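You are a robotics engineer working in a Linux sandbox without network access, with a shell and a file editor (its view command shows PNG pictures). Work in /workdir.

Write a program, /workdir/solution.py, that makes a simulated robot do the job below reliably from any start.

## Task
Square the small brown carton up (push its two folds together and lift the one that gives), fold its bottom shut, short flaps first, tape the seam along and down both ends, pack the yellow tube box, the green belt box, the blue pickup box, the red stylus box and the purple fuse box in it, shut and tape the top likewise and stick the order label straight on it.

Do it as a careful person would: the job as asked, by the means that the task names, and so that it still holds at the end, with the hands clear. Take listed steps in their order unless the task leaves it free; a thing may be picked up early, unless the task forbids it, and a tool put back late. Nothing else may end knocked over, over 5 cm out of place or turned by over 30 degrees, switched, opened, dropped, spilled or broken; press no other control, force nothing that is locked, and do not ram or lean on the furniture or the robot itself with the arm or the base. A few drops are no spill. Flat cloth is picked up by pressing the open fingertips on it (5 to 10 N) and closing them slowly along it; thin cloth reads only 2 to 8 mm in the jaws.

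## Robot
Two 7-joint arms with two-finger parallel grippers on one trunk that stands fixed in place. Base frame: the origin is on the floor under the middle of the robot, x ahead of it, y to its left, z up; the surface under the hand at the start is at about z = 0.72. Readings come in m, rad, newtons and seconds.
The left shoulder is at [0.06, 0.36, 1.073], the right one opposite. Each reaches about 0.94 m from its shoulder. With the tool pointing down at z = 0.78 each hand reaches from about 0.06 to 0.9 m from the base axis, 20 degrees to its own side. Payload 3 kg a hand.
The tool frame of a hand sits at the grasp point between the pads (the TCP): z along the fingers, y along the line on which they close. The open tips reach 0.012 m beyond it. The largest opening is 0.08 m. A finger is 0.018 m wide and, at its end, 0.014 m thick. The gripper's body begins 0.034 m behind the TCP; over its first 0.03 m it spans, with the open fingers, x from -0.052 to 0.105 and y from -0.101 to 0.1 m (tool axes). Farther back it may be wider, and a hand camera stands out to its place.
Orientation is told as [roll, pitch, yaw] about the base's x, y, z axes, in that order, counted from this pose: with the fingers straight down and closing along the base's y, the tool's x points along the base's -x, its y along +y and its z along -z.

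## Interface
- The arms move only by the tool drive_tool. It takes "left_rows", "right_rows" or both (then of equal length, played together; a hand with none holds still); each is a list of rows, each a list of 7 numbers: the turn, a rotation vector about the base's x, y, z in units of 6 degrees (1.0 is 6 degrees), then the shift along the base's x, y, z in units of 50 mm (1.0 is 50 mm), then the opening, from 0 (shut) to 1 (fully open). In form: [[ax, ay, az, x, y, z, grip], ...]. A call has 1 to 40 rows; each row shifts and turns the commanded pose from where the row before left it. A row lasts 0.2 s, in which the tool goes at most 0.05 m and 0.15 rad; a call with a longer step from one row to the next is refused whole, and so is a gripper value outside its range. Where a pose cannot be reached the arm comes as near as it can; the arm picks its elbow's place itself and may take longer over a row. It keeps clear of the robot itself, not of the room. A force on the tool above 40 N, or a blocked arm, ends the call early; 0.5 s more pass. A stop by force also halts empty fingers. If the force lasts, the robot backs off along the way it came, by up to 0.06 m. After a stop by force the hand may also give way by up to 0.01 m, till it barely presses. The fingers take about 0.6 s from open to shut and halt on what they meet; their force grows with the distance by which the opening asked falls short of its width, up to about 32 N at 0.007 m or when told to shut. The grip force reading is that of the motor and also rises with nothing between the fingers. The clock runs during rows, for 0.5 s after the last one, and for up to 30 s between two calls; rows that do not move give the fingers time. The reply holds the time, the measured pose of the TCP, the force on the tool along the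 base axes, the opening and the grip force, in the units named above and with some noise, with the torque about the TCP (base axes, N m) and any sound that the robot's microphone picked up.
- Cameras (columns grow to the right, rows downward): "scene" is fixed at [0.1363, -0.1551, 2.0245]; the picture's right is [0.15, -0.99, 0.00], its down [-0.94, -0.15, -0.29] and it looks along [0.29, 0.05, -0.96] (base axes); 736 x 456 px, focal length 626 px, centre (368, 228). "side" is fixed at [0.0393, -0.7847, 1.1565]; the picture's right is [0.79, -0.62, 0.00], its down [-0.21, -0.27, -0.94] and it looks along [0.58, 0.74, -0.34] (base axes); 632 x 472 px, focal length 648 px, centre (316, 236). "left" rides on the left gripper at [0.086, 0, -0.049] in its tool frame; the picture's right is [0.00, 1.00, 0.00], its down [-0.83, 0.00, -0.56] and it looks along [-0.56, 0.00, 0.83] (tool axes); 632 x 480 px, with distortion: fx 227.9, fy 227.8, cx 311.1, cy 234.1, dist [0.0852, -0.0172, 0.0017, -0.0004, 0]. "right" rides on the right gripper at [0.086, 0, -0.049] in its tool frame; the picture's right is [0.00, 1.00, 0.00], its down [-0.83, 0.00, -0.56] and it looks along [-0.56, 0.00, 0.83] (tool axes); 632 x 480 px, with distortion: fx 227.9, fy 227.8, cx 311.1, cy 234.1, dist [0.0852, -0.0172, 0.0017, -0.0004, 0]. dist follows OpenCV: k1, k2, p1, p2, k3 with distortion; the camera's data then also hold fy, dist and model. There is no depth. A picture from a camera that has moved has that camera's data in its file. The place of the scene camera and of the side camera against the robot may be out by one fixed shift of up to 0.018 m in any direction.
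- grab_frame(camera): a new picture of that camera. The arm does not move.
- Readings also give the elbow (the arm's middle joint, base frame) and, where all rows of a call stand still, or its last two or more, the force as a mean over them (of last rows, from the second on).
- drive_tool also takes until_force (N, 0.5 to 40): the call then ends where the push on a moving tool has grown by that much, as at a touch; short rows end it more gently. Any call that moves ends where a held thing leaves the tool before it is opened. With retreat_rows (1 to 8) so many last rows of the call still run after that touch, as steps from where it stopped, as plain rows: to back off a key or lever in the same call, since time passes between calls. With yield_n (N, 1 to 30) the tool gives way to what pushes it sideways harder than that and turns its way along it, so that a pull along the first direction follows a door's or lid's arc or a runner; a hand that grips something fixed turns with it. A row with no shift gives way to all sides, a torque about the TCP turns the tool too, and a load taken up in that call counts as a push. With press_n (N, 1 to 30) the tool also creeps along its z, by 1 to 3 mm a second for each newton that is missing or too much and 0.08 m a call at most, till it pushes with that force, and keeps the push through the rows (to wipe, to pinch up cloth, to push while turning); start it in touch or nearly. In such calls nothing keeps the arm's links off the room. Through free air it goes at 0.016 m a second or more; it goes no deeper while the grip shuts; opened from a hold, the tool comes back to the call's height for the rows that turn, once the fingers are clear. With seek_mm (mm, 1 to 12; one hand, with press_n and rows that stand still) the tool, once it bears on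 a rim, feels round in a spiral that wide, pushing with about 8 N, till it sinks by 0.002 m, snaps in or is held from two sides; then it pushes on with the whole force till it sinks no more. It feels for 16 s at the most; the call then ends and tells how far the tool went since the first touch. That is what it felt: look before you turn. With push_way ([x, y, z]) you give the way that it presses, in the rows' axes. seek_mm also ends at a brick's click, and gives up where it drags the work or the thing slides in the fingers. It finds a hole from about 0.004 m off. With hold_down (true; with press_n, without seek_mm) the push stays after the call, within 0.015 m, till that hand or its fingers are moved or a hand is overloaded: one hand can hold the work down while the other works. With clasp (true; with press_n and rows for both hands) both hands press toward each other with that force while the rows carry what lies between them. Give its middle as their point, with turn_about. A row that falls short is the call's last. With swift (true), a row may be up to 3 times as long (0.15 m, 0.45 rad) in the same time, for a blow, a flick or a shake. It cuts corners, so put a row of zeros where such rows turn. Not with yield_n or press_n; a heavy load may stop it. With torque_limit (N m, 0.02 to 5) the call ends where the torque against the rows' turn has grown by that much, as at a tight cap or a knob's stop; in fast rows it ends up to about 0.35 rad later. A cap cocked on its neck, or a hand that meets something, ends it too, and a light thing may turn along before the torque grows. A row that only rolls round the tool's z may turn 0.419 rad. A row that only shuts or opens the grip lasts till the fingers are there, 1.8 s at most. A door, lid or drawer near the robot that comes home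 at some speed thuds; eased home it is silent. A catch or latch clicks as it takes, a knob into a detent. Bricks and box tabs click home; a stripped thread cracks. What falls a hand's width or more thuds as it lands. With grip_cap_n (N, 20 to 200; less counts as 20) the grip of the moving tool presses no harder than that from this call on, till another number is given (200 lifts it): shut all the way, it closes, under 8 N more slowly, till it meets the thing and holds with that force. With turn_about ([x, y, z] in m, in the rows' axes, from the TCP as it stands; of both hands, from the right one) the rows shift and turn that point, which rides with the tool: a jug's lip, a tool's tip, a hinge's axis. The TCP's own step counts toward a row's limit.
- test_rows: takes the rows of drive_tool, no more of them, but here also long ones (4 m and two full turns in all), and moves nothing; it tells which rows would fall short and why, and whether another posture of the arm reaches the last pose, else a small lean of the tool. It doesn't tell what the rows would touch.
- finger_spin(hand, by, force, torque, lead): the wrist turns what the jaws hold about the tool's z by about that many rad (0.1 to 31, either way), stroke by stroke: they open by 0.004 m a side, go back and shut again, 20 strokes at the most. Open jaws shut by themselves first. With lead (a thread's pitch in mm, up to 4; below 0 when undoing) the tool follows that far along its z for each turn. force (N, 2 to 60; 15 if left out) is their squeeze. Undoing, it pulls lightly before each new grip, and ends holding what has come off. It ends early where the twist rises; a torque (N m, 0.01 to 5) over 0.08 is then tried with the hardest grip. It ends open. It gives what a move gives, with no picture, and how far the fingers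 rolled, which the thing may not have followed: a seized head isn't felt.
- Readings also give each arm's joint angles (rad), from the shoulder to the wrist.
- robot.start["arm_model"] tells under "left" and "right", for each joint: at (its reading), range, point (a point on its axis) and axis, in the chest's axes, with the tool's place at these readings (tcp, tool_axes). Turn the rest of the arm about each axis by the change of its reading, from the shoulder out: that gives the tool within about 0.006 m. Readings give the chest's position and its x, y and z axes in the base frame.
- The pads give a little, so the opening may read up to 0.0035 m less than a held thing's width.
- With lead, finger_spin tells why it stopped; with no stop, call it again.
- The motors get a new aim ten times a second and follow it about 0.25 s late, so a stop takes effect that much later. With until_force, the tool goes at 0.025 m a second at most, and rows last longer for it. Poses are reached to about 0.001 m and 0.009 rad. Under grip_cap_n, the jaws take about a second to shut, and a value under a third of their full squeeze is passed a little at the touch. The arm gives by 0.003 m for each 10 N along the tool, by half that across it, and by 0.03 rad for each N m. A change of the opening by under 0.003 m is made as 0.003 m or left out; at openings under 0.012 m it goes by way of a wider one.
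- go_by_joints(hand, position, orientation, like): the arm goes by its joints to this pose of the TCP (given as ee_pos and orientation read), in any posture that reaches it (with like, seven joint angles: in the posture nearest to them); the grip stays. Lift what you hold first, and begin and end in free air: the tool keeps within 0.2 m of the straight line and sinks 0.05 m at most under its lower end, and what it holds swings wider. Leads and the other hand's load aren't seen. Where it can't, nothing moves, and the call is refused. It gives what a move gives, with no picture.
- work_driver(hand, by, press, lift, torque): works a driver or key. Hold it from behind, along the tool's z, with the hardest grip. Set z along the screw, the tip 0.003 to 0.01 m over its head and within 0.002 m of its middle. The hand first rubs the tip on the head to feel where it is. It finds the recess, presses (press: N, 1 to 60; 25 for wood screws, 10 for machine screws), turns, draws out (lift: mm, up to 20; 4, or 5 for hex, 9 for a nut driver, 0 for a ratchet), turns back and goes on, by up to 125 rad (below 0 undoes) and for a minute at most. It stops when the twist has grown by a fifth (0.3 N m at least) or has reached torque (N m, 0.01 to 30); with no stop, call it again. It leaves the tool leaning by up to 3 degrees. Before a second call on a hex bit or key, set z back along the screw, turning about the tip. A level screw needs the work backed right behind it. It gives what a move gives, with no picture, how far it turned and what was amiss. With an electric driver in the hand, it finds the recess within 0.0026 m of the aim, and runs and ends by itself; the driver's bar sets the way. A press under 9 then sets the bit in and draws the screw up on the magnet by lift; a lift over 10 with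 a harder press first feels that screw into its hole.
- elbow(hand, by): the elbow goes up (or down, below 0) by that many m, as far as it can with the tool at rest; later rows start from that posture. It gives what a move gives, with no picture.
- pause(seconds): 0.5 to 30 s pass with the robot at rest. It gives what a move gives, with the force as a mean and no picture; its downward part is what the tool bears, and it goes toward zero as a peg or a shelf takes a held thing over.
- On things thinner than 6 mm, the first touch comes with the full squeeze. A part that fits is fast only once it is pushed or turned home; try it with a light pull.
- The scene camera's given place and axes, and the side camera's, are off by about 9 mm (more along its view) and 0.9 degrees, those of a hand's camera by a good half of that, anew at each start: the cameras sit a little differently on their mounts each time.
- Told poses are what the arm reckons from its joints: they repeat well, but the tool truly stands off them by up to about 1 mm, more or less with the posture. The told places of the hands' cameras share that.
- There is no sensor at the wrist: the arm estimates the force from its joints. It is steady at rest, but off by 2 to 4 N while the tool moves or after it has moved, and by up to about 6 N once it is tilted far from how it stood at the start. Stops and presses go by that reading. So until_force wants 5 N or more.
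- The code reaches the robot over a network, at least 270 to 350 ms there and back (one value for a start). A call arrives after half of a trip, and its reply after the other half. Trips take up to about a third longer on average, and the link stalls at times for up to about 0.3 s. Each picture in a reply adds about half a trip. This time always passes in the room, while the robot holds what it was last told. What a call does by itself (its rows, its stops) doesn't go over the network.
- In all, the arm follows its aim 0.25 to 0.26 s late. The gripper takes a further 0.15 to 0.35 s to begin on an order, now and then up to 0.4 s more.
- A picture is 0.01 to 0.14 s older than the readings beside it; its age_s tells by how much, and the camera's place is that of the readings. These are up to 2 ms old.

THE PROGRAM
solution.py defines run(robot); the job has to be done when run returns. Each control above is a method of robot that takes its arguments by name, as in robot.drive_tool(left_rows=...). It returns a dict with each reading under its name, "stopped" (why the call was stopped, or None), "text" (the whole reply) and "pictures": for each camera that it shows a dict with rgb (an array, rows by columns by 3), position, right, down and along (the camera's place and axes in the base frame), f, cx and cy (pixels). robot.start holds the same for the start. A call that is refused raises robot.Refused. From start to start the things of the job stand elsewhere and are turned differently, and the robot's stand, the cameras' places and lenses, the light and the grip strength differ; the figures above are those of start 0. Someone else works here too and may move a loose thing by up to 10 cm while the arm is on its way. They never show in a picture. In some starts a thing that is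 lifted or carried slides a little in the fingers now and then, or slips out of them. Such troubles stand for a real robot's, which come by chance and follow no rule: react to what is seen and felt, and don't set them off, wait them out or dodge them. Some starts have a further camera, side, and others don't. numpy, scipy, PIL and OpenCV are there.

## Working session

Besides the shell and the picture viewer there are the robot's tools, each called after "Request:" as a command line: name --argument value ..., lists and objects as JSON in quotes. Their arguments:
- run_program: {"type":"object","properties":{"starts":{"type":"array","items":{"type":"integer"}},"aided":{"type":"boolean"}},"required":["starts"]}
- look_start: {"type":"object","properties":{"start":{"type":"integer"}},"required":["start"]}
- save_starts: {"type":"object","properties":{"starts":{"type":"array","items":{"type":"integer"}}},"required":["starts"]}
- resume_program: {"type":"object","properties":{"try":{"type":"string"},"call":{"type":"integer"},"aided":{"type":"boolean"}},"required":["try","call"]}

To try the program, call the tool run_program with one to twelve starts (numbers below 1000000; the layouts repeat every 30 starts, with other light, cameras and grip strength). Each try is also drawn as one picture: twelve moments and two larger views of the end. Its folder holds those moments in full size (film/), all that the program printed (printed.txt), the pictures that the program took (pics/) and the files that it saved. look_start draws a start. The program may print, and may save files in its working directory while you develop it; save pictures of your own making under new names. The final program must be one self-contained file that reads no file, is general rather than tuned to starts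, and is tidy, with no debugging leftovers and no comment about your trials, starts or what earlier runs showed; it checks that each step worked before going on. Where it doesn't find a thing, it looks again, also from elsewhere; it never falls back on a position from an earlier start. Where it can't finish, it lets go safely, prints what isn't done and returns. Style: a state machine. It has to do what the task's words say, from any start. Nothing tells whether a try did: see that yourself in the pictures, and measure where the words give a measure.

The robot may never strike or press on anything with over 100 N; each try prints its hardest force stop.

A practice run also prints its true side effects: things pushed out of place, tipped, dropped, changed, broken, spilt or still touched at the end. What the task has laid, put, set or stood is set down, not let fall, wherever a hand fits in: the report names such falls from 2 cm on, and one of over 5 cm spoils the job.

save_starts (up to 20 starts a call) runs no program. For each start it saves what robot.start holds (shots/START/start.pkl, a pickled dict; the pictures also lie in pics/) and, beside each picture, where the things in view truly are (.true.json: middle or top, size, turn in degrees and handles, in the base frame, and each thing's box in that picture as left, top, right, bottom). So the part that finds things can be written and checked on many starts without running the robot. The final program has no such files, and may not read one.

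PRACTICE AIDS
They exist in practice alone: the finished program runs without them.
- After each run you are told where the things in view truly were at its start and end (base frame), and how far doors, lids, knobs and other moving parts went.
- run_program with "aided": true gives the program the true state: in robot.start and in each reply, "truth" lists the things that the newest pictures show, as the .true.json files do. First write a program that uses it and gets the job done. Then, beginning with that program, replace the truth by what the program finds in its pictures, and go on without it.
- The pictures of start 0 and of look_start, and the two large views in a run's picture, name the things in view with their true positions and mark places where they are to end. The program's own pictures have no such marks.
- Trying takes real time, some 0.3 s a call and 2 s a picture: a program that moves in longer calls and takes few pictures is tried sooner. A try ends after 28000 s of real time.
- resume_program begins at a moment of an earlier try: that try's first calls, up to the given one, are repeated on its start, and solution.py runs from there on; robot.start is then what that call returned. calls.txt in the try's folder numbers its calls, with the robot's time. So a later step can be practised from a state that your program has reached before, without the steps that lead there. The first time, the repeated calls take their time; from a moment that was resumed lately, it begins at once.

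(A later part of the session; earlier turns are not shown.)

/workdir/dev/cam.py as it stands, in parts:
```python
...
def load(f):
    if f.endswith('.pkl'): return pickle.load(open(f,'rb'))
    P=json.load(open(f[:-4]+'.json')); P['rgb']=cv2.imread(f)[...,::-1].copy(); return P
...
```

```bash
cd /workdir; cat dev/kin.py; cat dev/bk.py; cat /tmp/s.py; cat /tmp/plan.py
```

```text
import pickle, sys
sys.path.insert(0,'/workdir/dev')
from lib import *
AM=pickle.load(open('/workdir/shots/0/start.pkl','rb'))['arm_model']
CH=V(0,0,1.0731)
def rodr(a,t):
    K=np.array([[0,-a[2],a[1]],[a[2],0,-a[0]],[-a[1],a[0],0]]); return np.eye(3)+math.sin(t)*K+(1-math.cos(t))*K@K
class Arm:
    def __init__(s,h):
        m=AM[h]; s.h=h; s.at=np.array(m['at']); s.P=np.array(m['point'])+CH; s.A=np.array([unit(a) for a in m['axis']])
        s.tcp=np.array(m['tcp'])+CH; s.R=Rot.from_matrix(np.array(m['tool_axes']).T).as_matrix(); s.rng=np.array(m['range'])
    def fk(s,q):
        R=np.eye(3); t=np.zeros(3); P=[];A=[]
        for i in range(7):
            P.append(R@s.P[i]+t); A.append(R@s.A[i])
            Ri=rodr(s.A[i],q[i]-s.at[i]); t=t+R@(s.P[i]-Ri@s.P[i]); R=R@Ri
        return R@s.tcp+t,R@s.R,np.array(P),np.array(A)
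    def ik(s,p,R,q,it=60,k=0.06):
        q=np.array(q,float); mid=s.rng.mean(1); half=(s.rng[:,1]-s.rng[:,0])/2
        for n in range(it):
            pc,Rc,P,A=s.fk(q); e=np.r_[p-pc,0.3*rotvec(R@Rc.T)]
            J=np.vstack([np.cross(A,pc-P).T,0.3*A.T])
            Ji=J.T@np.linalg.inv(J@J.T+4e-4*np.eye(6))
            u=(q-mid)/half; g=-(u**7)*4-0.1*u
            N=np.linalg.svd(J)[2][-1]
            dq=Ji@e+N*np.clip((N@g)*k,-0.03,0.03)*(n<it-4)
            dq*=min(1,0.15/(np.abs(dq).max()+1e-9))
            q=np.clip(q+dq,s.rng[:,0],s.rng[:,1])
        pc,Rc,P,A=s.fk(q)
        return q,np.linalg.norm(p-pc)+0.3*np.linalg.norm(rotvec(R@Rc.T))
    def margin(s,q): 
        m=np.minimum(q-s.rng[:,0],s.rng[:,1]-q); return m.min(),int(m.argmin())+1
    def path(s,W,q=None,it=14):
        q=s.at.copy() if q is None else q; out=[]
        p0,R0_,_,_=s.fk(q)
        for p,R in W:
            a=rotvec(R@R0_.T); n=max(1,math.ceil(max(np.linalg.norm(p-p0)/0.06,np.linalg.norm(a)/0.3))); worst=0; wm=(9,0)
            for k in range(1,n+1):
                q,e=s.ik(p0+(p-p0)*k/n,Rot.from_rotvec(a*k/n).as_matrix()@R0_,q,it); worst=max(worst,e); wm=min(wm,s.margin(q))
            out.append((q,worst,wm)); p0,R0_=p,R
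        return out
ARM={h:Arm(h) for h in ('left','right')}
def rep(h,W,q=None):
    o=ARM[h].path(W,q)
    for (p,R),(q,e,m) in zip(W,o):
        print(h[0],np.round(p,3),'z',np.round(R[:,2],2),'x',np.round(R[:,0],2),'err %.3f marg %.2f j%d'%(e,*m),'q',np.round(q,2))
    return o[-1][0]
# batched kinematics and sphere model
from kin import *
def brod(a,t):
    K=np.array([[0,-a[2],a[1]],[a[2],0,-a[0]],[-a[1],a[0],0]]); return np.eye(3)+np.sin(t)[:,None,None]*K+(1-np.cos(t))[:,None,None]*(K@K)
def bfk(h,q):
    s=ARM[h]; N=len(q); R=np.tile(np.eye(3),(N,1,1)); t=np.zeros((N,3)); P=[];A=[]
    for i in range(7):
        P.append(R@s.P[i]+t); A.append(R@s.A[i]); Ri=brod(s.A[i],q[:,i]-s.at[i])
        t=t+np.einsum('nij,nj->ni',R,s.P[i]-Ri@s.P[i]); R=R@Ri
    return R@s.tcp+t,R@s.R,np.stack(P,1),np.stack(A,1)
def brv(R): return Rot.from_matrix(R).as_rotvec()
def bik(h,p,R,q,it=8,free7=False,k=0.06):
    rng=ARM[h].rng.copy()
    if free7: rng[6]=[-30,30]
    mid=rng.mean(1); half=(rng[:,1]-rng[:,0])/2
    for n in range(it):
        pc,Rc,P,A=bfk(h,q); e=np.c_[p-pc,0.3*brv(R@Rc.transpose(0,2,1))]
        J=np.concatenate([np.cross(A,pc[:,None]-P),0.3*A],2).transpose(0,2,1)
        Ji=J.transpose(0,2,1)@np.linalg.inv(J@J.transpose(0,2,1)+4e-4*np.eye(6))
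        u=(q-mid)/half; g=(-(u**7)*4-0.1*u)*k
        gn=g-np.einsum('nij,nj->ni',Ji@J,g); gn*=np.minimum(1,0.03/(np.linalg.norm(gn,axis=1)+1e-9))[:,None]
        dq=np.einsum('nij,nj->ni',Ji,e)+gn*(n<it-2)
        dq*=np.minimum(1,0.2/(np.abs(dq).max(1)+1e-9))[:,None]
        q=np.clip(q+dq,rng[:,0],rng[:,1])
    pc,Rc,P,A=bfk(h,q)
    return q,np.linalg.norm(p-pc,axis=1)+0.3*np.linalg.norm(brv(R@Rc.transpose(0,2,1)),axis=1)
def bgo(h,p,R,q,n=4,it=6,free7=False):
    p0,R0_,_,_=bfk(h,q); a=brv(R@R0_.transpose(0,2,1)); worst=0
    for k in range(1,n+1):
        q,e=bik(h,p0+(p-p0)*k/n,Rot.from_rotvec(a*k/n).as_matrix()@R0_,q,it,free7); worst=np.maximum(worst,e)
    return q,e,worst
def bmarg(h,q,n=7):
    r=ARM[h].rng; m=np.minimum(q-r[:,0],r[:,1]-q); m[:,3]=np.minimum(r[3,1]-q[:,3],q[:,3]-0.55); return m[:,:n]
TS=[((0,0,-0.135),0.046),((0,0,-0.19),0.046),((0,0,-0.24),0.046)]+[((0,y,z),0.027) for y in(-0.078,-0.04,0,0.04,0.078) for z in(-0.06,-0.095)]+[((0.093,0,-0.06),0.018),((-0.04,0,-0.062),0.02)]
TP=np.array([a for a,_ in TS],float); TR=np.array([r for _,r in TS])
def spheres(h,q):
    p,R,P,A=bfk(h,q); W=P[:,5]; f=A[:,4]
    arm=[P[:,1],(P[:,1]+P[:,2])/2,P[:,2],P[:,3],W-f*0.37,W-f*0.28,W-f*0.19,W-f*0.1+A[:,5]*0.04,W-f*0.1-A[:,5]*0.04,W+A[:,5]*0.05,W-A[:,5]*0.05]
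    r=[0.09,0.07,0.07,0.08,0.07,0.06,0.06,0.05,0.05,0.055,0.055]
    return np.concatenate([np.stack(arm,1),p[:,None]+np.einsum('nij,kj->nki',R,TP)],1),np.r_[r,TR]
def bsd(P,c,h,R=np.eye(3)):
    d=np.abs((P-c[:,None])@R)-h; return np.linalg.norm(np.maximum(d,0),axis=2)+np.minimum(d.max(2),0)
ENV={'board':(V(0,0,0.72),V(0.21,0.6,0.01),np.eye(3)),'feeder':(V(0.089,-0.208,0.7675),V(0.071,0.06,0.0375),np.eye(3)),'boxesL':(V(0,0.33,0.75),V(0.2,0.1,0.02),np.eye(3)),
     'leaflet':(V(0.268,0,0.855),V(0.003,0.21,0.16),rot(Y,35))}
def envd(S,r,B):
    B3=np.c_[B,np.zeros(len(B))]
    return np.stack([(bsd(S,B3+c,h,R)-r).min(1) for c,h,R in ENV.values()],1)
def armd(S1,r1,S2,r2):
    return (np.linalg.norm(S1[:,:,None]-S2[:,None],axis=3)-r1[:,None]-r2[None]).reshape(len(S1),-1).min(1)
def baz(a): a=np.radians(a); return np.stack([np.cos(a),np.sin(a),0*a],1)
def baxes(z,x): return np.stack([x,np.cross(z,x),z],2)
from bk import *
import itertools
Bs=[(x,y) for x in(0.46,0.51,0.56,0.61,0.66) for y in(-0.2,-0.1,0)]
cases=np.array([(bx,by,dx,dy,phi,top) for bx,by in Bs for dx in(-0.06,-0.045,-0.03,-0.015) for dy in(0,0.03,0.06,0.09,0.11) for phi in range(70,141,10) for top in(0.887,0.83)])
B=cases[:,:2]; c=np.c_[B+cases[:,2:4],cases[:,5]]; phi=cases[:,4]; L=baz(phi); t=baz(phi+90); N=len(c)
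GP=[(0.104+0.04*math.cos(k),0.059+0.04*math.sin(k),w) for k in np.arange(0,6.2,0.8) for w in(-0.012,0.015)]+[(u,0.0345,0) for u in(0.2,0.24,0.28)]+[(u,0,0.015) for u in(0.04,0.08,0.12,0.16)]
GP=np.array(GP)
def G(s,z,a):
    sn,cs=sc(a); u=t*cs+Z*sn; n=-t*sn+Z*cs; r=c+t*s+Z*z
    return r+0.179*u+0.0345*n-0.015*L,baxes(L,-u),r[:,None]+GP[None,:,:1]*u[:,None]+GP[None,:,1:2]*n[:,None]+GP[None,:,2:]*L[:,None]
A1,A3=float(sys.argv[1]),float(sys.argv[2])
q=np.tile(ARM['right'].at,(N,1))
# seed: tool tilted stepwise
for tl in(0,30,60):
    R=baxes(-Z*math.cos(math.radians(tl))+L*math.sin(math.radians(tl)),-(L*math.cos(math.radians(tl))+Z*math.sin(math.radians(tl))))
    q,e,_=bgo('right',np.c_[c[:,:2],np.full(N,1.06)],R,q,4,4,True)
p,R,_=G(0,0.012,85); q,e,_=bgo('right',p,R,q,4,8,True); q0=q
Q={}; M=np.full(N,9.); E=np.zeros(N); D=np.full((N,4),9.); J=np.zeros((N,7))+9
for seq in([(-0.06,0.012,100),(-0.115,0.0,A1),(-0.115,-0.054,A1)],[(0.09,0.012,60),(0.115,0,A3),(0.108,-0.054,A3),(0.125,-0.07,58)]):
    q=q0
    for w in seq:
        p,R,gp=G(*w); q,e,ww=bgo('right',p,R,q,3,6,True); Q[w]=q; E=np.maximum(E,e); J=np.minimum(J,bmarg('right',q))
        S,r=spheres('right',q); D=np.minimum(D,envd(S,r,B)); D=np.minimum(D,envd(gp,0.014,B))
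M=J[:,:6].min(1)
# carton footprint against the board and its neighbours
ex=0.104*np.abs(t[:,0])+0.071*np.abs(L[:,0]); ey=0.104*np.abs(t[:,1])+0.071*np.abs(L[:,1])
fit=np.minimum(np.minimum(cases[:,2]-ex+0.185,0.2-cases[:,3]-ey+0.02),0.16-cases[:,2]-ex)
score=np.minimum(np.minimum(M/0.15,D.min(1)/0.02),np.minimum(2-E/0.002,1+fit/0.005))
pickle.dump((cases,Q,score),open('/tmp/s.pkl','wb'))
sc2=np.minimum(score[0::2],score[1::2])
for b in Bs:
    i=np.where((B[0::2]==b).all(1))[0]; print(b); seen=set()
    for k in i[np.argsort(-sc2[i])]:
        if phi[2*k] in seen: continue
        seen.add(phi[2*k]); k2=2*k+int(score[2*k+1]<score[2*k]); q7=[v[k2,6] for v in Q.values()]
        print('   phi %3d d=(%.3f,%.2f) score %.2f marg %.2f j%d env %s err %.3f j7 %.1f..%.1f'%(phi[k2],*cases[k2,2:4],sc2[k],M[k2],J[k2,:6].argmin()+1,np.round(D[k2]*1000),E[k2],min(q7),max(q7)))
        if len(seen)>=3: break
def turn1(c,phi):
    L=azim(phi); t=np.cross(Z,L); M=V(c[0],c[1],0.8085); sg=np.sign((rot(L,10)@Z)@-t)
    def W(psi,gap,z):
        Q=rot(L,sg*psi); out=[]
        for side in (1,-1):
            R=Q@rot(L,-sg*45)@claspR(L,side,20); P=V(M[0],M[1],z)+Q@(t*0.055+Z*0.036)+side*L*(0.071+gap)
            out.append((P-R@V(0.009,0,0.012),R,0.5))
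        return out
    return W,sg
def turn2(c,phi):
    L=azim(phi); t=np.cross(Z,L); sg=np.sign((rot(L,10)@Z)@-t)
    def W(psi,z,back=0):
        Q=rot(L,sg*psi); return V(c[0],c[1],z)+Q@(t*(0.0585+back)+L*0.069+Z*0.02),Q@axes(-t,-Z)
    return W
```

```bash
cd /workdir; tail -n +168 runs/036_start0/solution.py; echo ------; tail -n 32 runs/030_start0/solution.py; ls runs/036_start0 runs/036_start0/film; cat dev/cam.py; cat tools/m.py
```

```text
    p,R=view(c-t*0.1-Z*0.03,unit(-L+1.0*t-0.6*Z),Z,0.19)
    b.move(left=[(p,R,1)],tag=''); b.pic('left')
    go((0.04,0.009,80),v=0.1)
    R=hand(L,45); P=c+0.052*L-t*0.0
    b.move(left=[tip(P+L*0.06+Z*0.06,R,1,x=0.009),tip(P+Z*0.01,R,1,x=0.009),tip(P-Z*0.006,R,1,x=0.009)],v=[0.2,0.1,0.03],tag='')
    go((0.095,0.0098,75),(0.11,0.0098,70),(0.125,0.0,55),(0.125,-0.02,30),(0.125,-0.03,30),v=0.1,hold=2)
    go((0.1105,-0.03,30),v=0.03,hold=2); b.pic('scene')
    go((0.1105,-0.066,30),v=0.03,hold=2)
    go((0.115,-0.068,45),(0.118,-0.072,53))
    go((0.16,-0.05,55),(0.16,0.1,80),v=0.15); b.pic('side'); b.ang()
------
        if a<=48: return tip(H+L*0.069*s+Z*(0.069*k-pre(a)),RR,0,x=-0.002)
        return tip(H+L*(0.058*s-0.002*k)+Z*(0.058*k+0.002*s-pre(a)),RR,0,x=0.009)
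    p,RR,_=arc(0)
    b.move(left=[tip(P+Z*0.1,R,1),tip(P+Z*0.035,R),tip(P+Z*0.001,R,x=0.009)],right=[(p-L*0.05+Z*0.05,RR,0),(p+Z*0.03,RR),(p+Z*0.014,RR)],v=[0.2,0.15,0.08],hold=1,tag='both'); b.ang()
    b.move(right=arc(0),v=0.03,hold=1,tag='both'); b.ang()
    for A in ((8,15),(30,45),(60,)):
        b.move(right=[arc(a) for a in A],v=0.07,tag='both'); b.ang()
    b.move(left=[tip(P+Z*0.04+L*0.005,R,1),tip(P+Z*0.1+L*0.03,R,1)],tag='both'); b.ang()
    b.move(right=[arc(a) for a in (75,88)],v=0.07,tag='both'); b.ang()
    R2=hand(t,10); H=C+Z*0.004+0.069*L+t*0.075
    def arc2(a):
        s,k=sc(a); return tip(H-L*0.069*s+Z*(0.069*k+0.002*s-pre(a)),R2,0,x=0.009)
    b.move(left=[(arc2(0)[0]+Z*0.04,R2,0),(arc2(0)[0]+Z*0.014,R2,0)],v=[0.2,0.1],w=0.75,tag='both'); b.ang()
    b.move(left=[arc2(a) for a in (0,8,15,30,45)],v=[0.03]+[0.08]*4,tag='both'); b.ang()
    b.move(left=[arc2(a) for a in (60,75,90)],v=0.08,tag='both'); b.ang()
    b.move(left=(b.p['left']-Z*0.004,),v=0.03,hold=2,tag='both'); b.ang()
    b.move(right=[(b.p['right']+Z*0.02-L*0.02,),(b.p['right']+Z*0.08-L*0.15,)],tag='both'); b.ang()
def gun0(roller,phi,e):
    p,R=gunpose(roller,phi,e); return p,R@rot(Z,180)
def run(robot):
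    b=Bot(robot); b.g['left']=0; b.g['right']=0; b.q=True
    phi=104; c=V(0.5142,-0.177,0.887); L=azim(phi); t=np.cross(Z,L)
    G=lambda s,z,e: gun0(c+t*s+Z*z,phi,e)
    b.move(right=[(V(0.59,-0.48,0.97),ori(yaw=50),0.5),(V(0.59,-0.521,0.87),ori(),0.5),(V(0.59,-0.521,0.785),),(V(0.59,-0.521,0.774),)],v=[.2,.2,.1,.02],tag='right')
    b.move(right=[(None,None,0)],hold=4,tag='right'); b.pic('right')
    p,R=G(-0.14,0.05,90)
    b.move(right=[(V(0.59,-0.521,1.0),),(p-L*0.22,R),(p,R),G(-0.128,-0.05,90)],tag='both',hold=2); b.ang(); b.pic('right'); b.pic('side')
    b.move(right=G(-0.1125,-0.05,90),v=0.03,hold=3,tag='both'); b.ang()
    b.move(right=G(-0.1125,-0.025,90),v=0.05,hold=2,tag='both'); b.ang()
    b.move(right=G(-0.1125,-0.004,90),v=0.05,hold=2,tag='both'); b.ang()
    b.move(right=[G(-0.109,0.005,90),G(-0.1,0.009,90),G(-0.09,0.009,90)],v=0.05,hold=2,tag='both'); b.ang()
    b.move(right=G(-0.05,0.009,90),v=0.05,hold=2,tag='both'); b.ang(); b.pic('side'); b.pic('left'); b.pic('scene'); b.show('tape')
runs/036_start0:
calls.txt
film
film.png
p007_left.pkl
p012_scene.pkl
p016_side.pkl
pics
printed.txt
solution.py

runs/036_start0/film:
00_113s.png
01_121s.png
02_121s.png
03_132s.png
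04_144s.png
05_144s.png
06_153s.png
07_153s.png
08_161s.png
09_163s.png
10_163s.png
11_172s.png
import json,pickle,glob,cv2,numpy as np
def load(f):
    if f.endswith('.pkl'): return pickle.load(open(f,'rb'))
    P=json.load(open(f[:-4]+'.json')); P['rgb']=cv2.imread(f)[...,::-1].copy(); return P
def pk(run,n): return load(glob.glob(f'/workdir/runs/{run}*/p{n:03d}_*.pkl')[0])
def KD(P): return np.array([[P['f'],0,P['cx']],[0,P.get('fy',P['f']),P['cy']],[0,0,1.]]),np.array(P.get('dist',[0]*5),float)
def Rc(P): return np.array([P['right'],P['down'],P['along']],float)
def proj(P,X):
    K,D=KD(P); c=(np.asarray(X,float).reshape(-1,3)-P['position'])@Rc(P).T
    x,y=c[:,0]/c[:,2],c[:,1]/c[:,2]; r=x*x+y*y; k=1+D[0]*r+D[1]*r*r+D[4]*r**3
    u=x*k+2*D[2]*x*y+D[3]*(r+2*x*x); v=y*k+D[2]*(r+2*y*y)+2*D[3]*x*y
    o=np.c_[u*K[0,0]+K[0,2],v*K[1,1]+K[1,2]]; o[(c[:,2]<0.005)|(r>4)]=-1e4; return o
def ray(P,uv):
    K,D=KD(P); n=cv2.undistortPoints(np.asarray(uv,float).reshape(-1,1,2),K,D).reshape(-1,2)
    return np.c_[n,np.ones(len(n))]@Rc(P)
def onz(P,uv,z):
    d=ray(P,uv); p=np.array(P['position']); return p+d*((z-p[2])/d[:,2])[:,None]
def ortho(P,x0,x1,y0,y1,z,res=0.0005,grid=0.01):
    xs=np.arange(x1,x0,-res); ys=np.arange(y1,y0,-res); G=np.stack(np.broadcast_arrays(xs[:,None],ys[None,:],z),-1)
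    uv=proj(P,G.reshape(-1,3)).reshape(len(xs),len(ys),2).astype(np.float32)
    im=cv2.remap(P['rgb'][...,::-1].copy(),uv[...,0],uv[...,1],cv2.INTER_CUBIC)
    if grid:
        o=im.copy()
        for x in np.arange(np.ceil(x0/grid)*grid,x1,grid):
            r=int(round((x1-x)/res)); cv2.line(o,(0,r),(len(ys),r),(255,255,0),1); cv2.putText(im,'%.2f'%x,(0,r),0,0.35,(255,255,255),1); cv2.putText(o,'%.2f'%x,(0,r),0,0.35,(255,255,255),1)
        for k,y in enumerate(np.arange(np.ceil(y0/grid)*grid,y1,grid)):
            c=int(round((y1-y)/res)); cv2.line(o,(c,0),(c,len(xs)),(255,255,0),1)
            for q in (im,o): cv2.putText(q,'%.2f'%y,(c-14,10+10*(k%2)),0,0.35,(255,255,255),1)
        im=cv2.addWeighted(im,0.75,o,0.25,0)
    return im
def hcat(ims,out='/workdir/v/a.png'):
    h=max(i.shape[0] for i in ims); cv2.imwrite(out,np.hstack([np.pad(i,((0,h-i.shape[0]),(0,4),(0,0))) for i in ims]))
import sys,glob,cv2,pickle,numpy as np
# usage: m.py run cols scale [call numbers, suffix :x0,y0,x1,y1 crops]
run=sorted(glob.glob(f'/workdir/runs/{sys.argv[1]}*'))[0]; cols=int(sys.argv[2]); sc=float(sys.argv[3])
ims=[]
ids=sys.argv[4:] or [f.split('/')[-1][1:4] for f in sorted(glob.glob(run+'/p*.pkl'))]
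for a in ids:
    a,_,crop=a.partition(':')
    for f in sorted(glob.glob(f'{run}/p{int(a):03d}_*.pkl')):
        i=pickle.load(open(f,'rb'))['rgb'][...,::-1].copy()
        if 'left' in f[-10:] or 'right' in f[-10:]: i=i[::-1,::-1].copy()
        if crop: x0,y0,x1,y1=map(int,crop.split(',')); i=i[y0:y1,x0:x1].copy()
        if sc!=1: i=cv2.resize(i,None,fx=sc,fy=sc,interpolation=cv2.INTER_AREA if sc<1 else cv2.INTER_CUBIC)
        cv2.putText(i,f.split('/')[-1][:-4],(5,15),0,0.5,(0,255,255),1); ims.append(i)
h=max(i.shape[0] for i in ims); w=max(i.shape[1] for i in ims); rows=(len(ims)+cols-1)//cols
M=np.zeros((rows*h,cols*w,3),np.uint8)
for k,i in enumerate(ims): M[(k//cols)*h:(k//cols)*h+i.shape[0],(k%cols)*w:(k%cols)*w+i.shape[1]]=i
cv2.imwrite('/workdir/v/a.png',M)
```

View /workdir/start0/pics/000_scene.png

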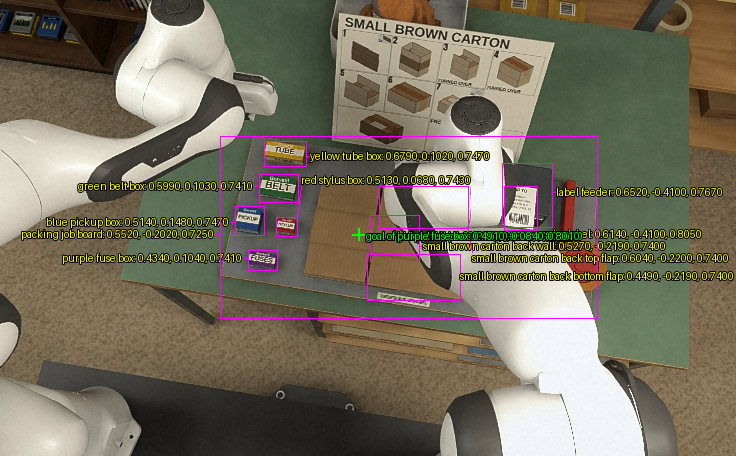

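```bash
cd /workdir; tail -n 24 runs/036_start0/solution.py; tail -n 30 runs/036_start0/printed.txt | cut -c1-330; tail -n 22 runs/036_start0/calls.txt | cut -c1-200
```

```text
    phi=104; c=V(0.5142,-0.177,0.887); L=azim(phi); t=np.cross(Z,L)
    G=lambda s,z,e: gun0(c+t*s+Z*z,phi,e)
    b.p['right'],b.R['right']=G(-0.128,-0.05,90); b.p['left']=b.p['left']+V(0.0005,-0.0013,-0.003)
    rt=b.R['right'].T@(c-t*0.128-Z*0.05-b.p['right'])
    def go(*W,v=0.05,hold=1,**kw):
        b.move(right=[G(*w) for w in W],v=v,hold=hold,tag=str(np.round(W[-1],4)),**kw)
        r=b.pos('right')+b.ori('right')@rt-c; d=r-t*W[-1][0]-Z*W[-1][1]
        print('      roller s=%.1f z=%.1f defl s=%.1f z=%.1f'%(r@t*1e3,r[2]*1e3,d@t*1e3,d[2]*1e3),'er %.2f'%(np.degrees(rotvec(b.ori('right')@b.R['right'].T))@L),'w',b.last['right_gripper_width'],b.last['right_grasp_force'],b.last['right_wrist_force'],b.last['right_ft_torque'])
        return r@t,r[2]
    go((-0.125,-0.066,113),hold=1)
    go((-0.1095,-0.066,113),v=0.03,hold=3)
    go((-0.1095,-0.045,113),v=0.03,hold=1)
    go((-0.1095,-0.004,113),(-0.107,0.005,110),(-0.1,0.0095,100),(-0.09,0.009,85),(-0.05,0.009,85))
    b.move(left=[(b.p['left']+Z*0.03,None,1),(b.p['left']+Z*0.05+L*0.12,)],tag='')
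    p,R=view(c-t*0.1-Z*0.03,unit(-L+1.0*t-0.6*Z),Z,0.19)
    b.move(left=[(p,R,1)],tag=''); b.pic('left')
    go((0.04,0.009,80),v=0.1)
    R=hand(L,45); P=c+0.052*L-t*0.0
    b.move(left=[tip(P+L*0.06+Z*0.06,R,1,x=0.009),tip(P+Z*0.01,R,1,x=0.009),tip(P-Z*0.006,R,1,x=0.009)],v=[0.2,0.1,0.03],tag='')
    go((0.095,0.0098,75),(0.11,0.0098,70),(0.125,0.0,55),(0.125,-0.02,30),(0.125,-0.03,30),v=0.1,hold=2)
    go((0.1105,-0.03,30),v=0.03,hold=2); b.pic('scene')
    go((0.1105,-0.066,30),v=0.03,hold=2)
    go((0.115,-0.068,45),(0.118,-0.072,53))
    go((0.16,-0.05,55),(0.16,0.1,80),v=0.15); b.pic('side'); b.ang()
     r p=[0.5834, -0.1746, 1.0802] e=[-1.2  0.3  2.9] er=[ 0.1  0.5 -0.2] F=[1.2, 6.3, 2.8] T=[0.2, 0.03, 0.23] w=0.0218 gf=31.3
      roller s=-47.5 z=12.1 defl s=2.5 z=3.1 er 0.49 w 0.0218 31.3 [1.2, 6.3, 2.8] [0.2, 0.03, 0.23]
[5]  left rows=5 real=13.5 t=145.4 stop=None 
     l p=[0.4203, -0.076, 0.9459] e=[-0.8  3.1 -1. ] er=[ 0.2  0.1 -0.2] F=[1.3, -0.3, -1.6] T=[0.02, 0.07, 0.17] w=0.08 gf=0.0
[6]  left rows=17 real=35.7 t=149.8 stop=None 
     l p=[0.6505, -0.0843, 0.9362] e=[ 0.1  3.3 -0.3] er=[-0.1 -0.1 -0.1] F=[-1.7, 0.4, -0.6] T=[-0.14, -0.18, 0.31] w=0.08 gf=0.2
[7] pic left 
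[8] [4.e-02 9.e-03 8.e+01] right rows=7 real=15.3 t=152.5 stop=None ['heard: rip, rip']
     r p=[0.4808, -0.2007, 1.0813] e=[-1.  -0.2  3. ] er=[-0.2  0.  -0.3] F=[-0.2, 5.8, 2.7] T=[0.16, 0.12, 0.13] w=0.0218 gf=31.6
      roller s=41.1 z=12.0 defl s=1.1 z=3.0 er 0.04 w 0.0218 31.6 [-0.2, 5.8, 2.7] [0.16, 0.12, 0.13]
[9]  left rows=13 real=25.6 t=156.0 stop=None 
     l p=[0.501, -0.1222, 0.9012] e=[-0.1  2.3  5.4] er=[-0.  -0.2  0.1] F=[3.1, 0.2, 12.6] T=[-0.23, 0.29, 0.12] w=0.08 gf=0.0
[10] [ 0.125 -0.03  30.   ] right rows=18 real=41.8 t=160.9 stop=None ['heard: rip']
     r p=[0.2619, -0.2554, 0.9774] e=[-1.  -0.3  1. ] er=[-0.   0.1 -0.2] F=[2.28, 6.61, -5.63] T=[0.17, 0.27, 0.52] w=0.0218 gf=31.6
      roller s=126.2 z=-29.3 defl s=1.2 z=0.7 er 0.14 w 0.0218 31.6 [2.9, 6.0, -5.7] [0.17, 0.27, 0.52]
[11] [ 0.1105 -0.03   30.    ] right rows=5 real=12.3 t=162.8 stop=None ['heard: rip']
     r p=[0.2746, -0.2521, 0.9775] e=[-2.3 -0.5  1.1] er=[-0.3  1.4  0.2] F=[-5.32, 4.57, -4.41] T=[-0.14, 0.96, 0.31] w=0.022 gf=32.3
      roller s=115.9 z=-32.2 defl s=5.4 z=-2.2 er 1.40 w 0.022 32.3 [-5.1, 4.7, -4.3] [-0.14, 0.96, 0.31]
[12] pic scene 
[13] [ 0.1105 -0.066  30.    ] right rows=8 real=19.5 t=165.7 stop=None ['heard: rip']
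     r p=[0.2748, -0.2518, 0.9416] e=[-2.1 -0.2  1.2] er=[-0.3  1.2 -0.1] F=[-6.61, 4.58, -4.65] T=[-0.05, 0.94, -0.04] w=0.022 gf=31.9
      roller s=115.3 z=-67.8 defl s=4.8 z=-1.8 er 1.28 w 0.022 31.9 [-7.2, 4.1, -4.7] [-0.05, 0.94, -0.04]
[14] [ 0.118 -0.072 53.   ] right rows=9 real=17.9 t=168.3 stop=None 
     r p=[0.3217, -0.2396, 0.9814] e=[-3.8 -0.1  2.7] er=[-0.2  0.8  0.1] F=[-12.2, 2.4, 3.6] T=[-0.22, 0.59, 0.08] w=0.022 gf=32.5
      roller s=124.1 z=-70.4 defl s=6.1 z=1.6 er 0.80 w 0.022 32.5 [-12.2, 2.4, 3.6] [-0.22, 0.59, 0.08]
[15] [ 0.16  0.1  80.  ] right rows=10 real=19.2 t=171.2 stop=None ['heard: snap']
     r p=[0.3645, -0.2299, 1.1706] e=[-0.9 -0.3  1.3] er=[-0.  -0.3 -0.4] F=[0.2, 6.4, -6.4] T=[0.18, 0.2, 0.15] w=0.0218 gf=32.1
      roller s=159.9 z=101.3 defl s=-0.1 z=1.3 er -0.30 w 0.0218 32.1 [0.2, 6.4, -6.4] [0.18, 0.2, 0.15]
[16] pic side 
     A C[0.529, -0.246, 0.841] yaw14.0 tilt90 bbf=90 btf=0 bw=92 fbf=90 lbf=90 lw=88 rbf=90 rw=88
45 113.3 s drive_tool
46 115.2 s drive_tool
47 120.8 s drive_tool
48 123.5 s drive_tool
49 123.8 s grab_frame
50 131.6 s drive_tool
51 134.2 s drive_tool
52 136.3 s drive_tool
53 138.1 s drive_tool
54 143.6 s drive_tool
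55 145.4 s drive_tool
56 149.8 s drive_tool
57 150.1 s grab_frame
58 152.5 s drive_tool
59 156.0 s drive_tool
60 160.9 s drive_tool
61 162.8 s drive_tool
62 163.1 s grab_frame
63 165.7 s drive_tool
64 168.3 s drive_tool
65 171.2 s drive_tool
66 171.5 s grab_frame
```

View /workdir/runs/036_start0/film.png

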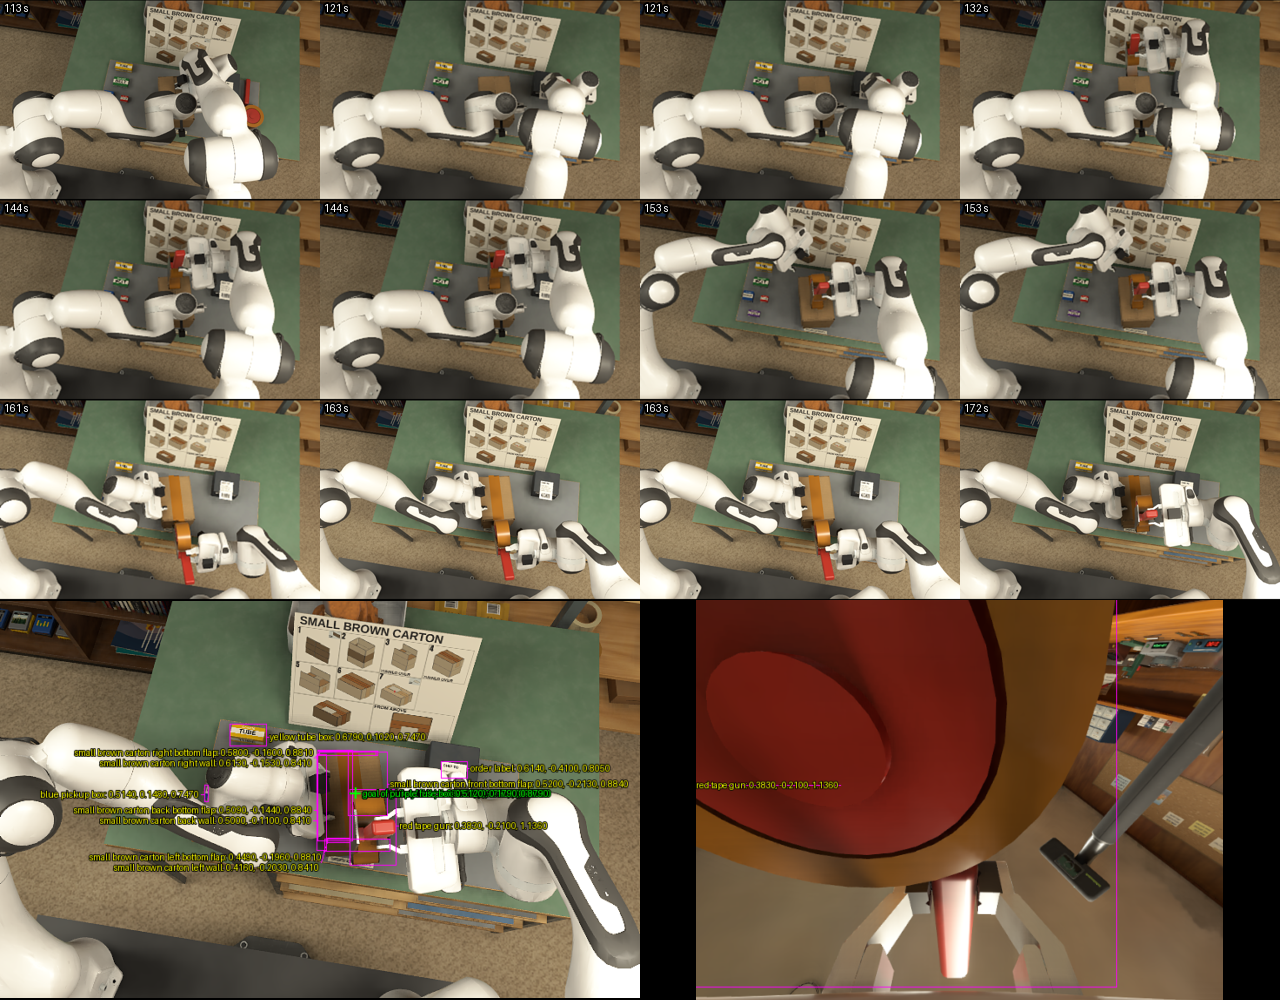

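```bash
cd /workdir; cat > /tmp/b.py <<'E'
import json,glob
import numpy as np
out=[]
for s in range(30):
    T={}
    for f in glob.glob(f'/workdir/shots/{s}/pics/*.true.json'):
        for t in json.load(open(f))['things']: T[t['name']]=t
    B=T['packing job board']['centre']; out.append((B[0],B[1],s,len(glob.glob(f'/workdir/shots/{s}/pics/*side.png'))))
print(' '.join(f'{s}:({x:.2f},{y:.2f}){"s" if k else ""}' for x,y,s,k in sorted(out)))
print(list(T.keys())); 
for t in T.values(): print({k:v for k,v in t.items() if k!='box'})
E
./k /tmp/b.py | cut -c1-420
```

```text
Traceback (most recent call last):
  File "/tmp/b.py", line 8, in <module>
    B=T['packing job board']['centre']; out.append((B[0],B[1],s,len(glob.glob(f'/workdir/shots/{s}/pics/*side.png'))))
      ~^^^^^^^^^^^^^^^^^^^^^
KeyError: 'packing job board'
```

```bash
cd /workdir; ls shots/0 shots/0/pics; sed -i 's#shots/{s}/pics/\*.true.json#shots/{s}/**/*.true.json#; s#true.json.):#true.json'"'"',recursive=True):#' /tmp/b.py; ./k /tmp/b.py | cut -c1-420; ls shots/*/pics | grep -c true
```

```text
shots/0:
pics
start.pkl

shots/0/pics:
000_left.json
000_left.png
000_left.true.json
000_right.json
000_right.png
000_right.true.json
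000_scene.json
000_scene.png
000_scene.true.json
000_side.json
000_side.png
000_side.true.json
120Traceback (most recent call last):
  File "/tmp/b.py", line 8, in <module>
    B=T['packing job board']['centre']; out.append((B[0],B[1],s,len(glob.glob(f'/workdir/shots/{s}/pics/*side.png'))))
      ~^^^^^^^^^^^^^^^^^^^^^
KeyError: 'packing job board'
```

```bash
cd /workdir; cat > /tmp/b.py <<'E'
import json,glob
import numpy as np
out=[]
for s in range(30):
    T={}
    for f in glob.glob(f'/workdir/shots/{s}/pics/*.true.json'):
        for t in json.load(open(f))['things']: T[t['name']]=t
    if 'packing job board' in T: B=T['packing job board']['centre']
    else: print(s,list(T)); B=np.array(T['label feeder']['centre'][:2])-[0.101,-0.208]
    out.append((B[0],B[1],s,len(glob.glob(f'/workdir/shots/{s}/pics/*side.png'))))
    if s==0: T0=T
print(' '.join(f'{s}:({x:.2f},{y:.2f}){"s" if k else ""}' for x,y,s,k in sorted(out)))
for t in T0.values(): print({k:v for k,v in t.items() if k!='box'})
E
./k /tmp/b.py | cut -c1-330
```

```text
2 ['small brown carton', 'yellow tube box', 'small brown carton inside', 'green belt box', 'blue pickup box', 'red stylus box', 'purple fuse box', 'order label', 'label feeder', 'small brown carton left bottom flap', 'small brown carton left wall', 'red tape gun', 'small brown carton right wall', 'small brown carton right top fl
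8 ['small brown carton', 'yellow tube box', 'small brown carton inside', 'green belt box', 'blue pickup box', 'red stylus box', 'purple fuse box', 'order label', 'small brown carton left bottom flap', 'small brown carton left wall', 'small brown carton back top flap', 'small brown carton front bottom flap', 'small brown carton l
28 ['small brown carton', 'yellow tube box', 'small brown carton inside', 'green belt box', 'blue pickup box', 'red stylus box', 'purple fuse box', 'order label', 'small brown carton right bottom flap', 'small brown carton right wall', 'small brown carton back bottom flap', 'small brown carton back wall', 'label feeder', 'red ta
7:(0.46,-0.05)s 23:(0.46,-0.10)s 25:(0.46,-0.10)s 3:(0.46,-0.05)s 18:(0.51,-0.20)s 14:(0.51,-0.15)s 11:(0.51,-0.10)s 19:(0.51,-0.05)s 27:(0.51,-0.05)s 20:(0.51,0.00)s 0:(0.55,-0.20)s 15:(0.56,0.00)s 17:(0.56,-0.06)s 9:(0.56,-0.20)s 22:(0.56,-0.05)s 26:(0.56,0.00)s 8:(0.60,-0.05)s 21:(0.60,-0.06)s 10:(0.60,-0.15)s 12:(0.60,-0.01)
{'name': 'small brown carton', 'centre': [0.528, -0.084, 0.732], 'size': [0.2, 0.086, 0.004], 'yaw': -90.0, 'tilt': 0, 'foot_top_z': [0.73, 0.733]}
{'name': 'yellow tube box', 'centre': [0.679, 0.102, 0.747], 'size': [0.085, 0.034, 0.034], 'yaw': -90.0, 'tilt': 0, 'foot_top_z': [0.73, 0.764]}
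{'name': 'small brown carton inside', 'top': [0.491, -0.084, 0.801], 'size': [0.188, 0.123], 'yaw': -90.0}
{'name': 'green belt box', 'centre': [0.599, 0.103, 0.741], 'size': [0.075, 0.045, 0.022], 'yaw': -90.0, 'tilt': 0, 'foot_top_z': [0.73, 0.752]}
{'name': 'blue pickup box', 'centre': [0.514, 0.148, 0.747], 'size': [0.048, 0.048, 0.034], 'yaw': -90.0, 'tilt': 0, 'foot_top_z': [0.73, 0.764]}
{'name': 'red stylus box', 'centre': [0.513, 0.068, 0.743], 'size': [0.036, 0.03, 0.026], 'yaw': -90.0, 'tilt': 0, 'foot_top_z': [0.73, 0.756]}
{'name': 'purple fuse box', 'centre': [0.434, 0.104, 0.741], 'size': [0.055, 0.03, 0.022], 'yaw': -90.0, 'tilt': 0, 'foot_top_z': [0.73, 0.752]}
{'name': 'order label', 'centre': [0.614, -0.41, 0.805], 'size': [0.06, 0.09, 0.0], 'yaw': -90.0, 'tilt': 0, 'foot_top_z': [0.804, 0.806]}
{'name': 'small brown carton back wall', 'centre': [0.527, -0.219, 0.74], 'moves': 'turns', 'axis': [-1.0, 0.01, 0.0], 'pivot': [0.526, -0.319, 0.738], 'now': 178.0, 'shut_open': [90.0, 0.0]}
{'name': 'small brown carton back top flap', 'centre': [0.604, -0.22, 0.74], 'handles': [[0.63, -0.22, 0.74]], 'moves': 'turns', 'axis': [0.01, 1.0, 0.0], 'pivot': [0.57, -0.219, 0.74], 'now': 0.0, 'shut_open': [90.0, 0.0]}
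{'name': 'small brown carton right wall', 'centre': [0.527, -0.252, 0.734], 'moves': 'turns', 'axis': [-1.0, 0.01, 0.0], 'pivot': [0.527, -0.184, 0.733], 'now': 2.0, 'shut_open': [90.0, 0.0]}
{'name': 'small brown carton right top flap', 'centre': [0.6, -0.252, 0.734], 'handles': [[0.626, -0.252, 0.734]], 'moves': 'turns', 'axis': [-0.01, -1.0, 0.03], 'pivot': [0.566, -0.252, 0.734], 'now': -0.0, 'shut_open': [90.0, 0.0]}
{'name': 'packing job board', 'centre': [0.552, -0.202, 0.725], 'size': [0.78, 0.33, 0.01], 'yaw': -90.0, 'tilt': 0, 'foot_top_z': [0.72, 0.73]}
{'name': 'small brown carton back bottom flap', 'centre': [0.449, -0.219, 0.74], 'handles': [[0.423, -0.251, 0.74]], 'moves': 'turns', 'axis': [-0.01, -1.0, 0.0], 'pivot': [0.484, -0.219, 0.74], 'now': 0.0, 'shut_open': [90.0, 0.0]}
{'name': 'small brown carton right bottom flap', 'centre': [0.453, -0.251, 0.734], 'handles': [[0.427, -0.23, 0.733]], 'moves': 'turns', 'axis': [0.01, 1.0, -0.03], 'pivot': [0.487, -0.252, 0.734], 'now': -0.0, 'shut_open': [90.0, 0.0]}
{'name': 'label feeder', 'centre': [0.652, -0.41, 0.767], 'size': [0.12, 0.118, 0.075], 'yaw': -90.0, 'tilt': 0, 'foot_top_z': [0.73, 0.805]}
```

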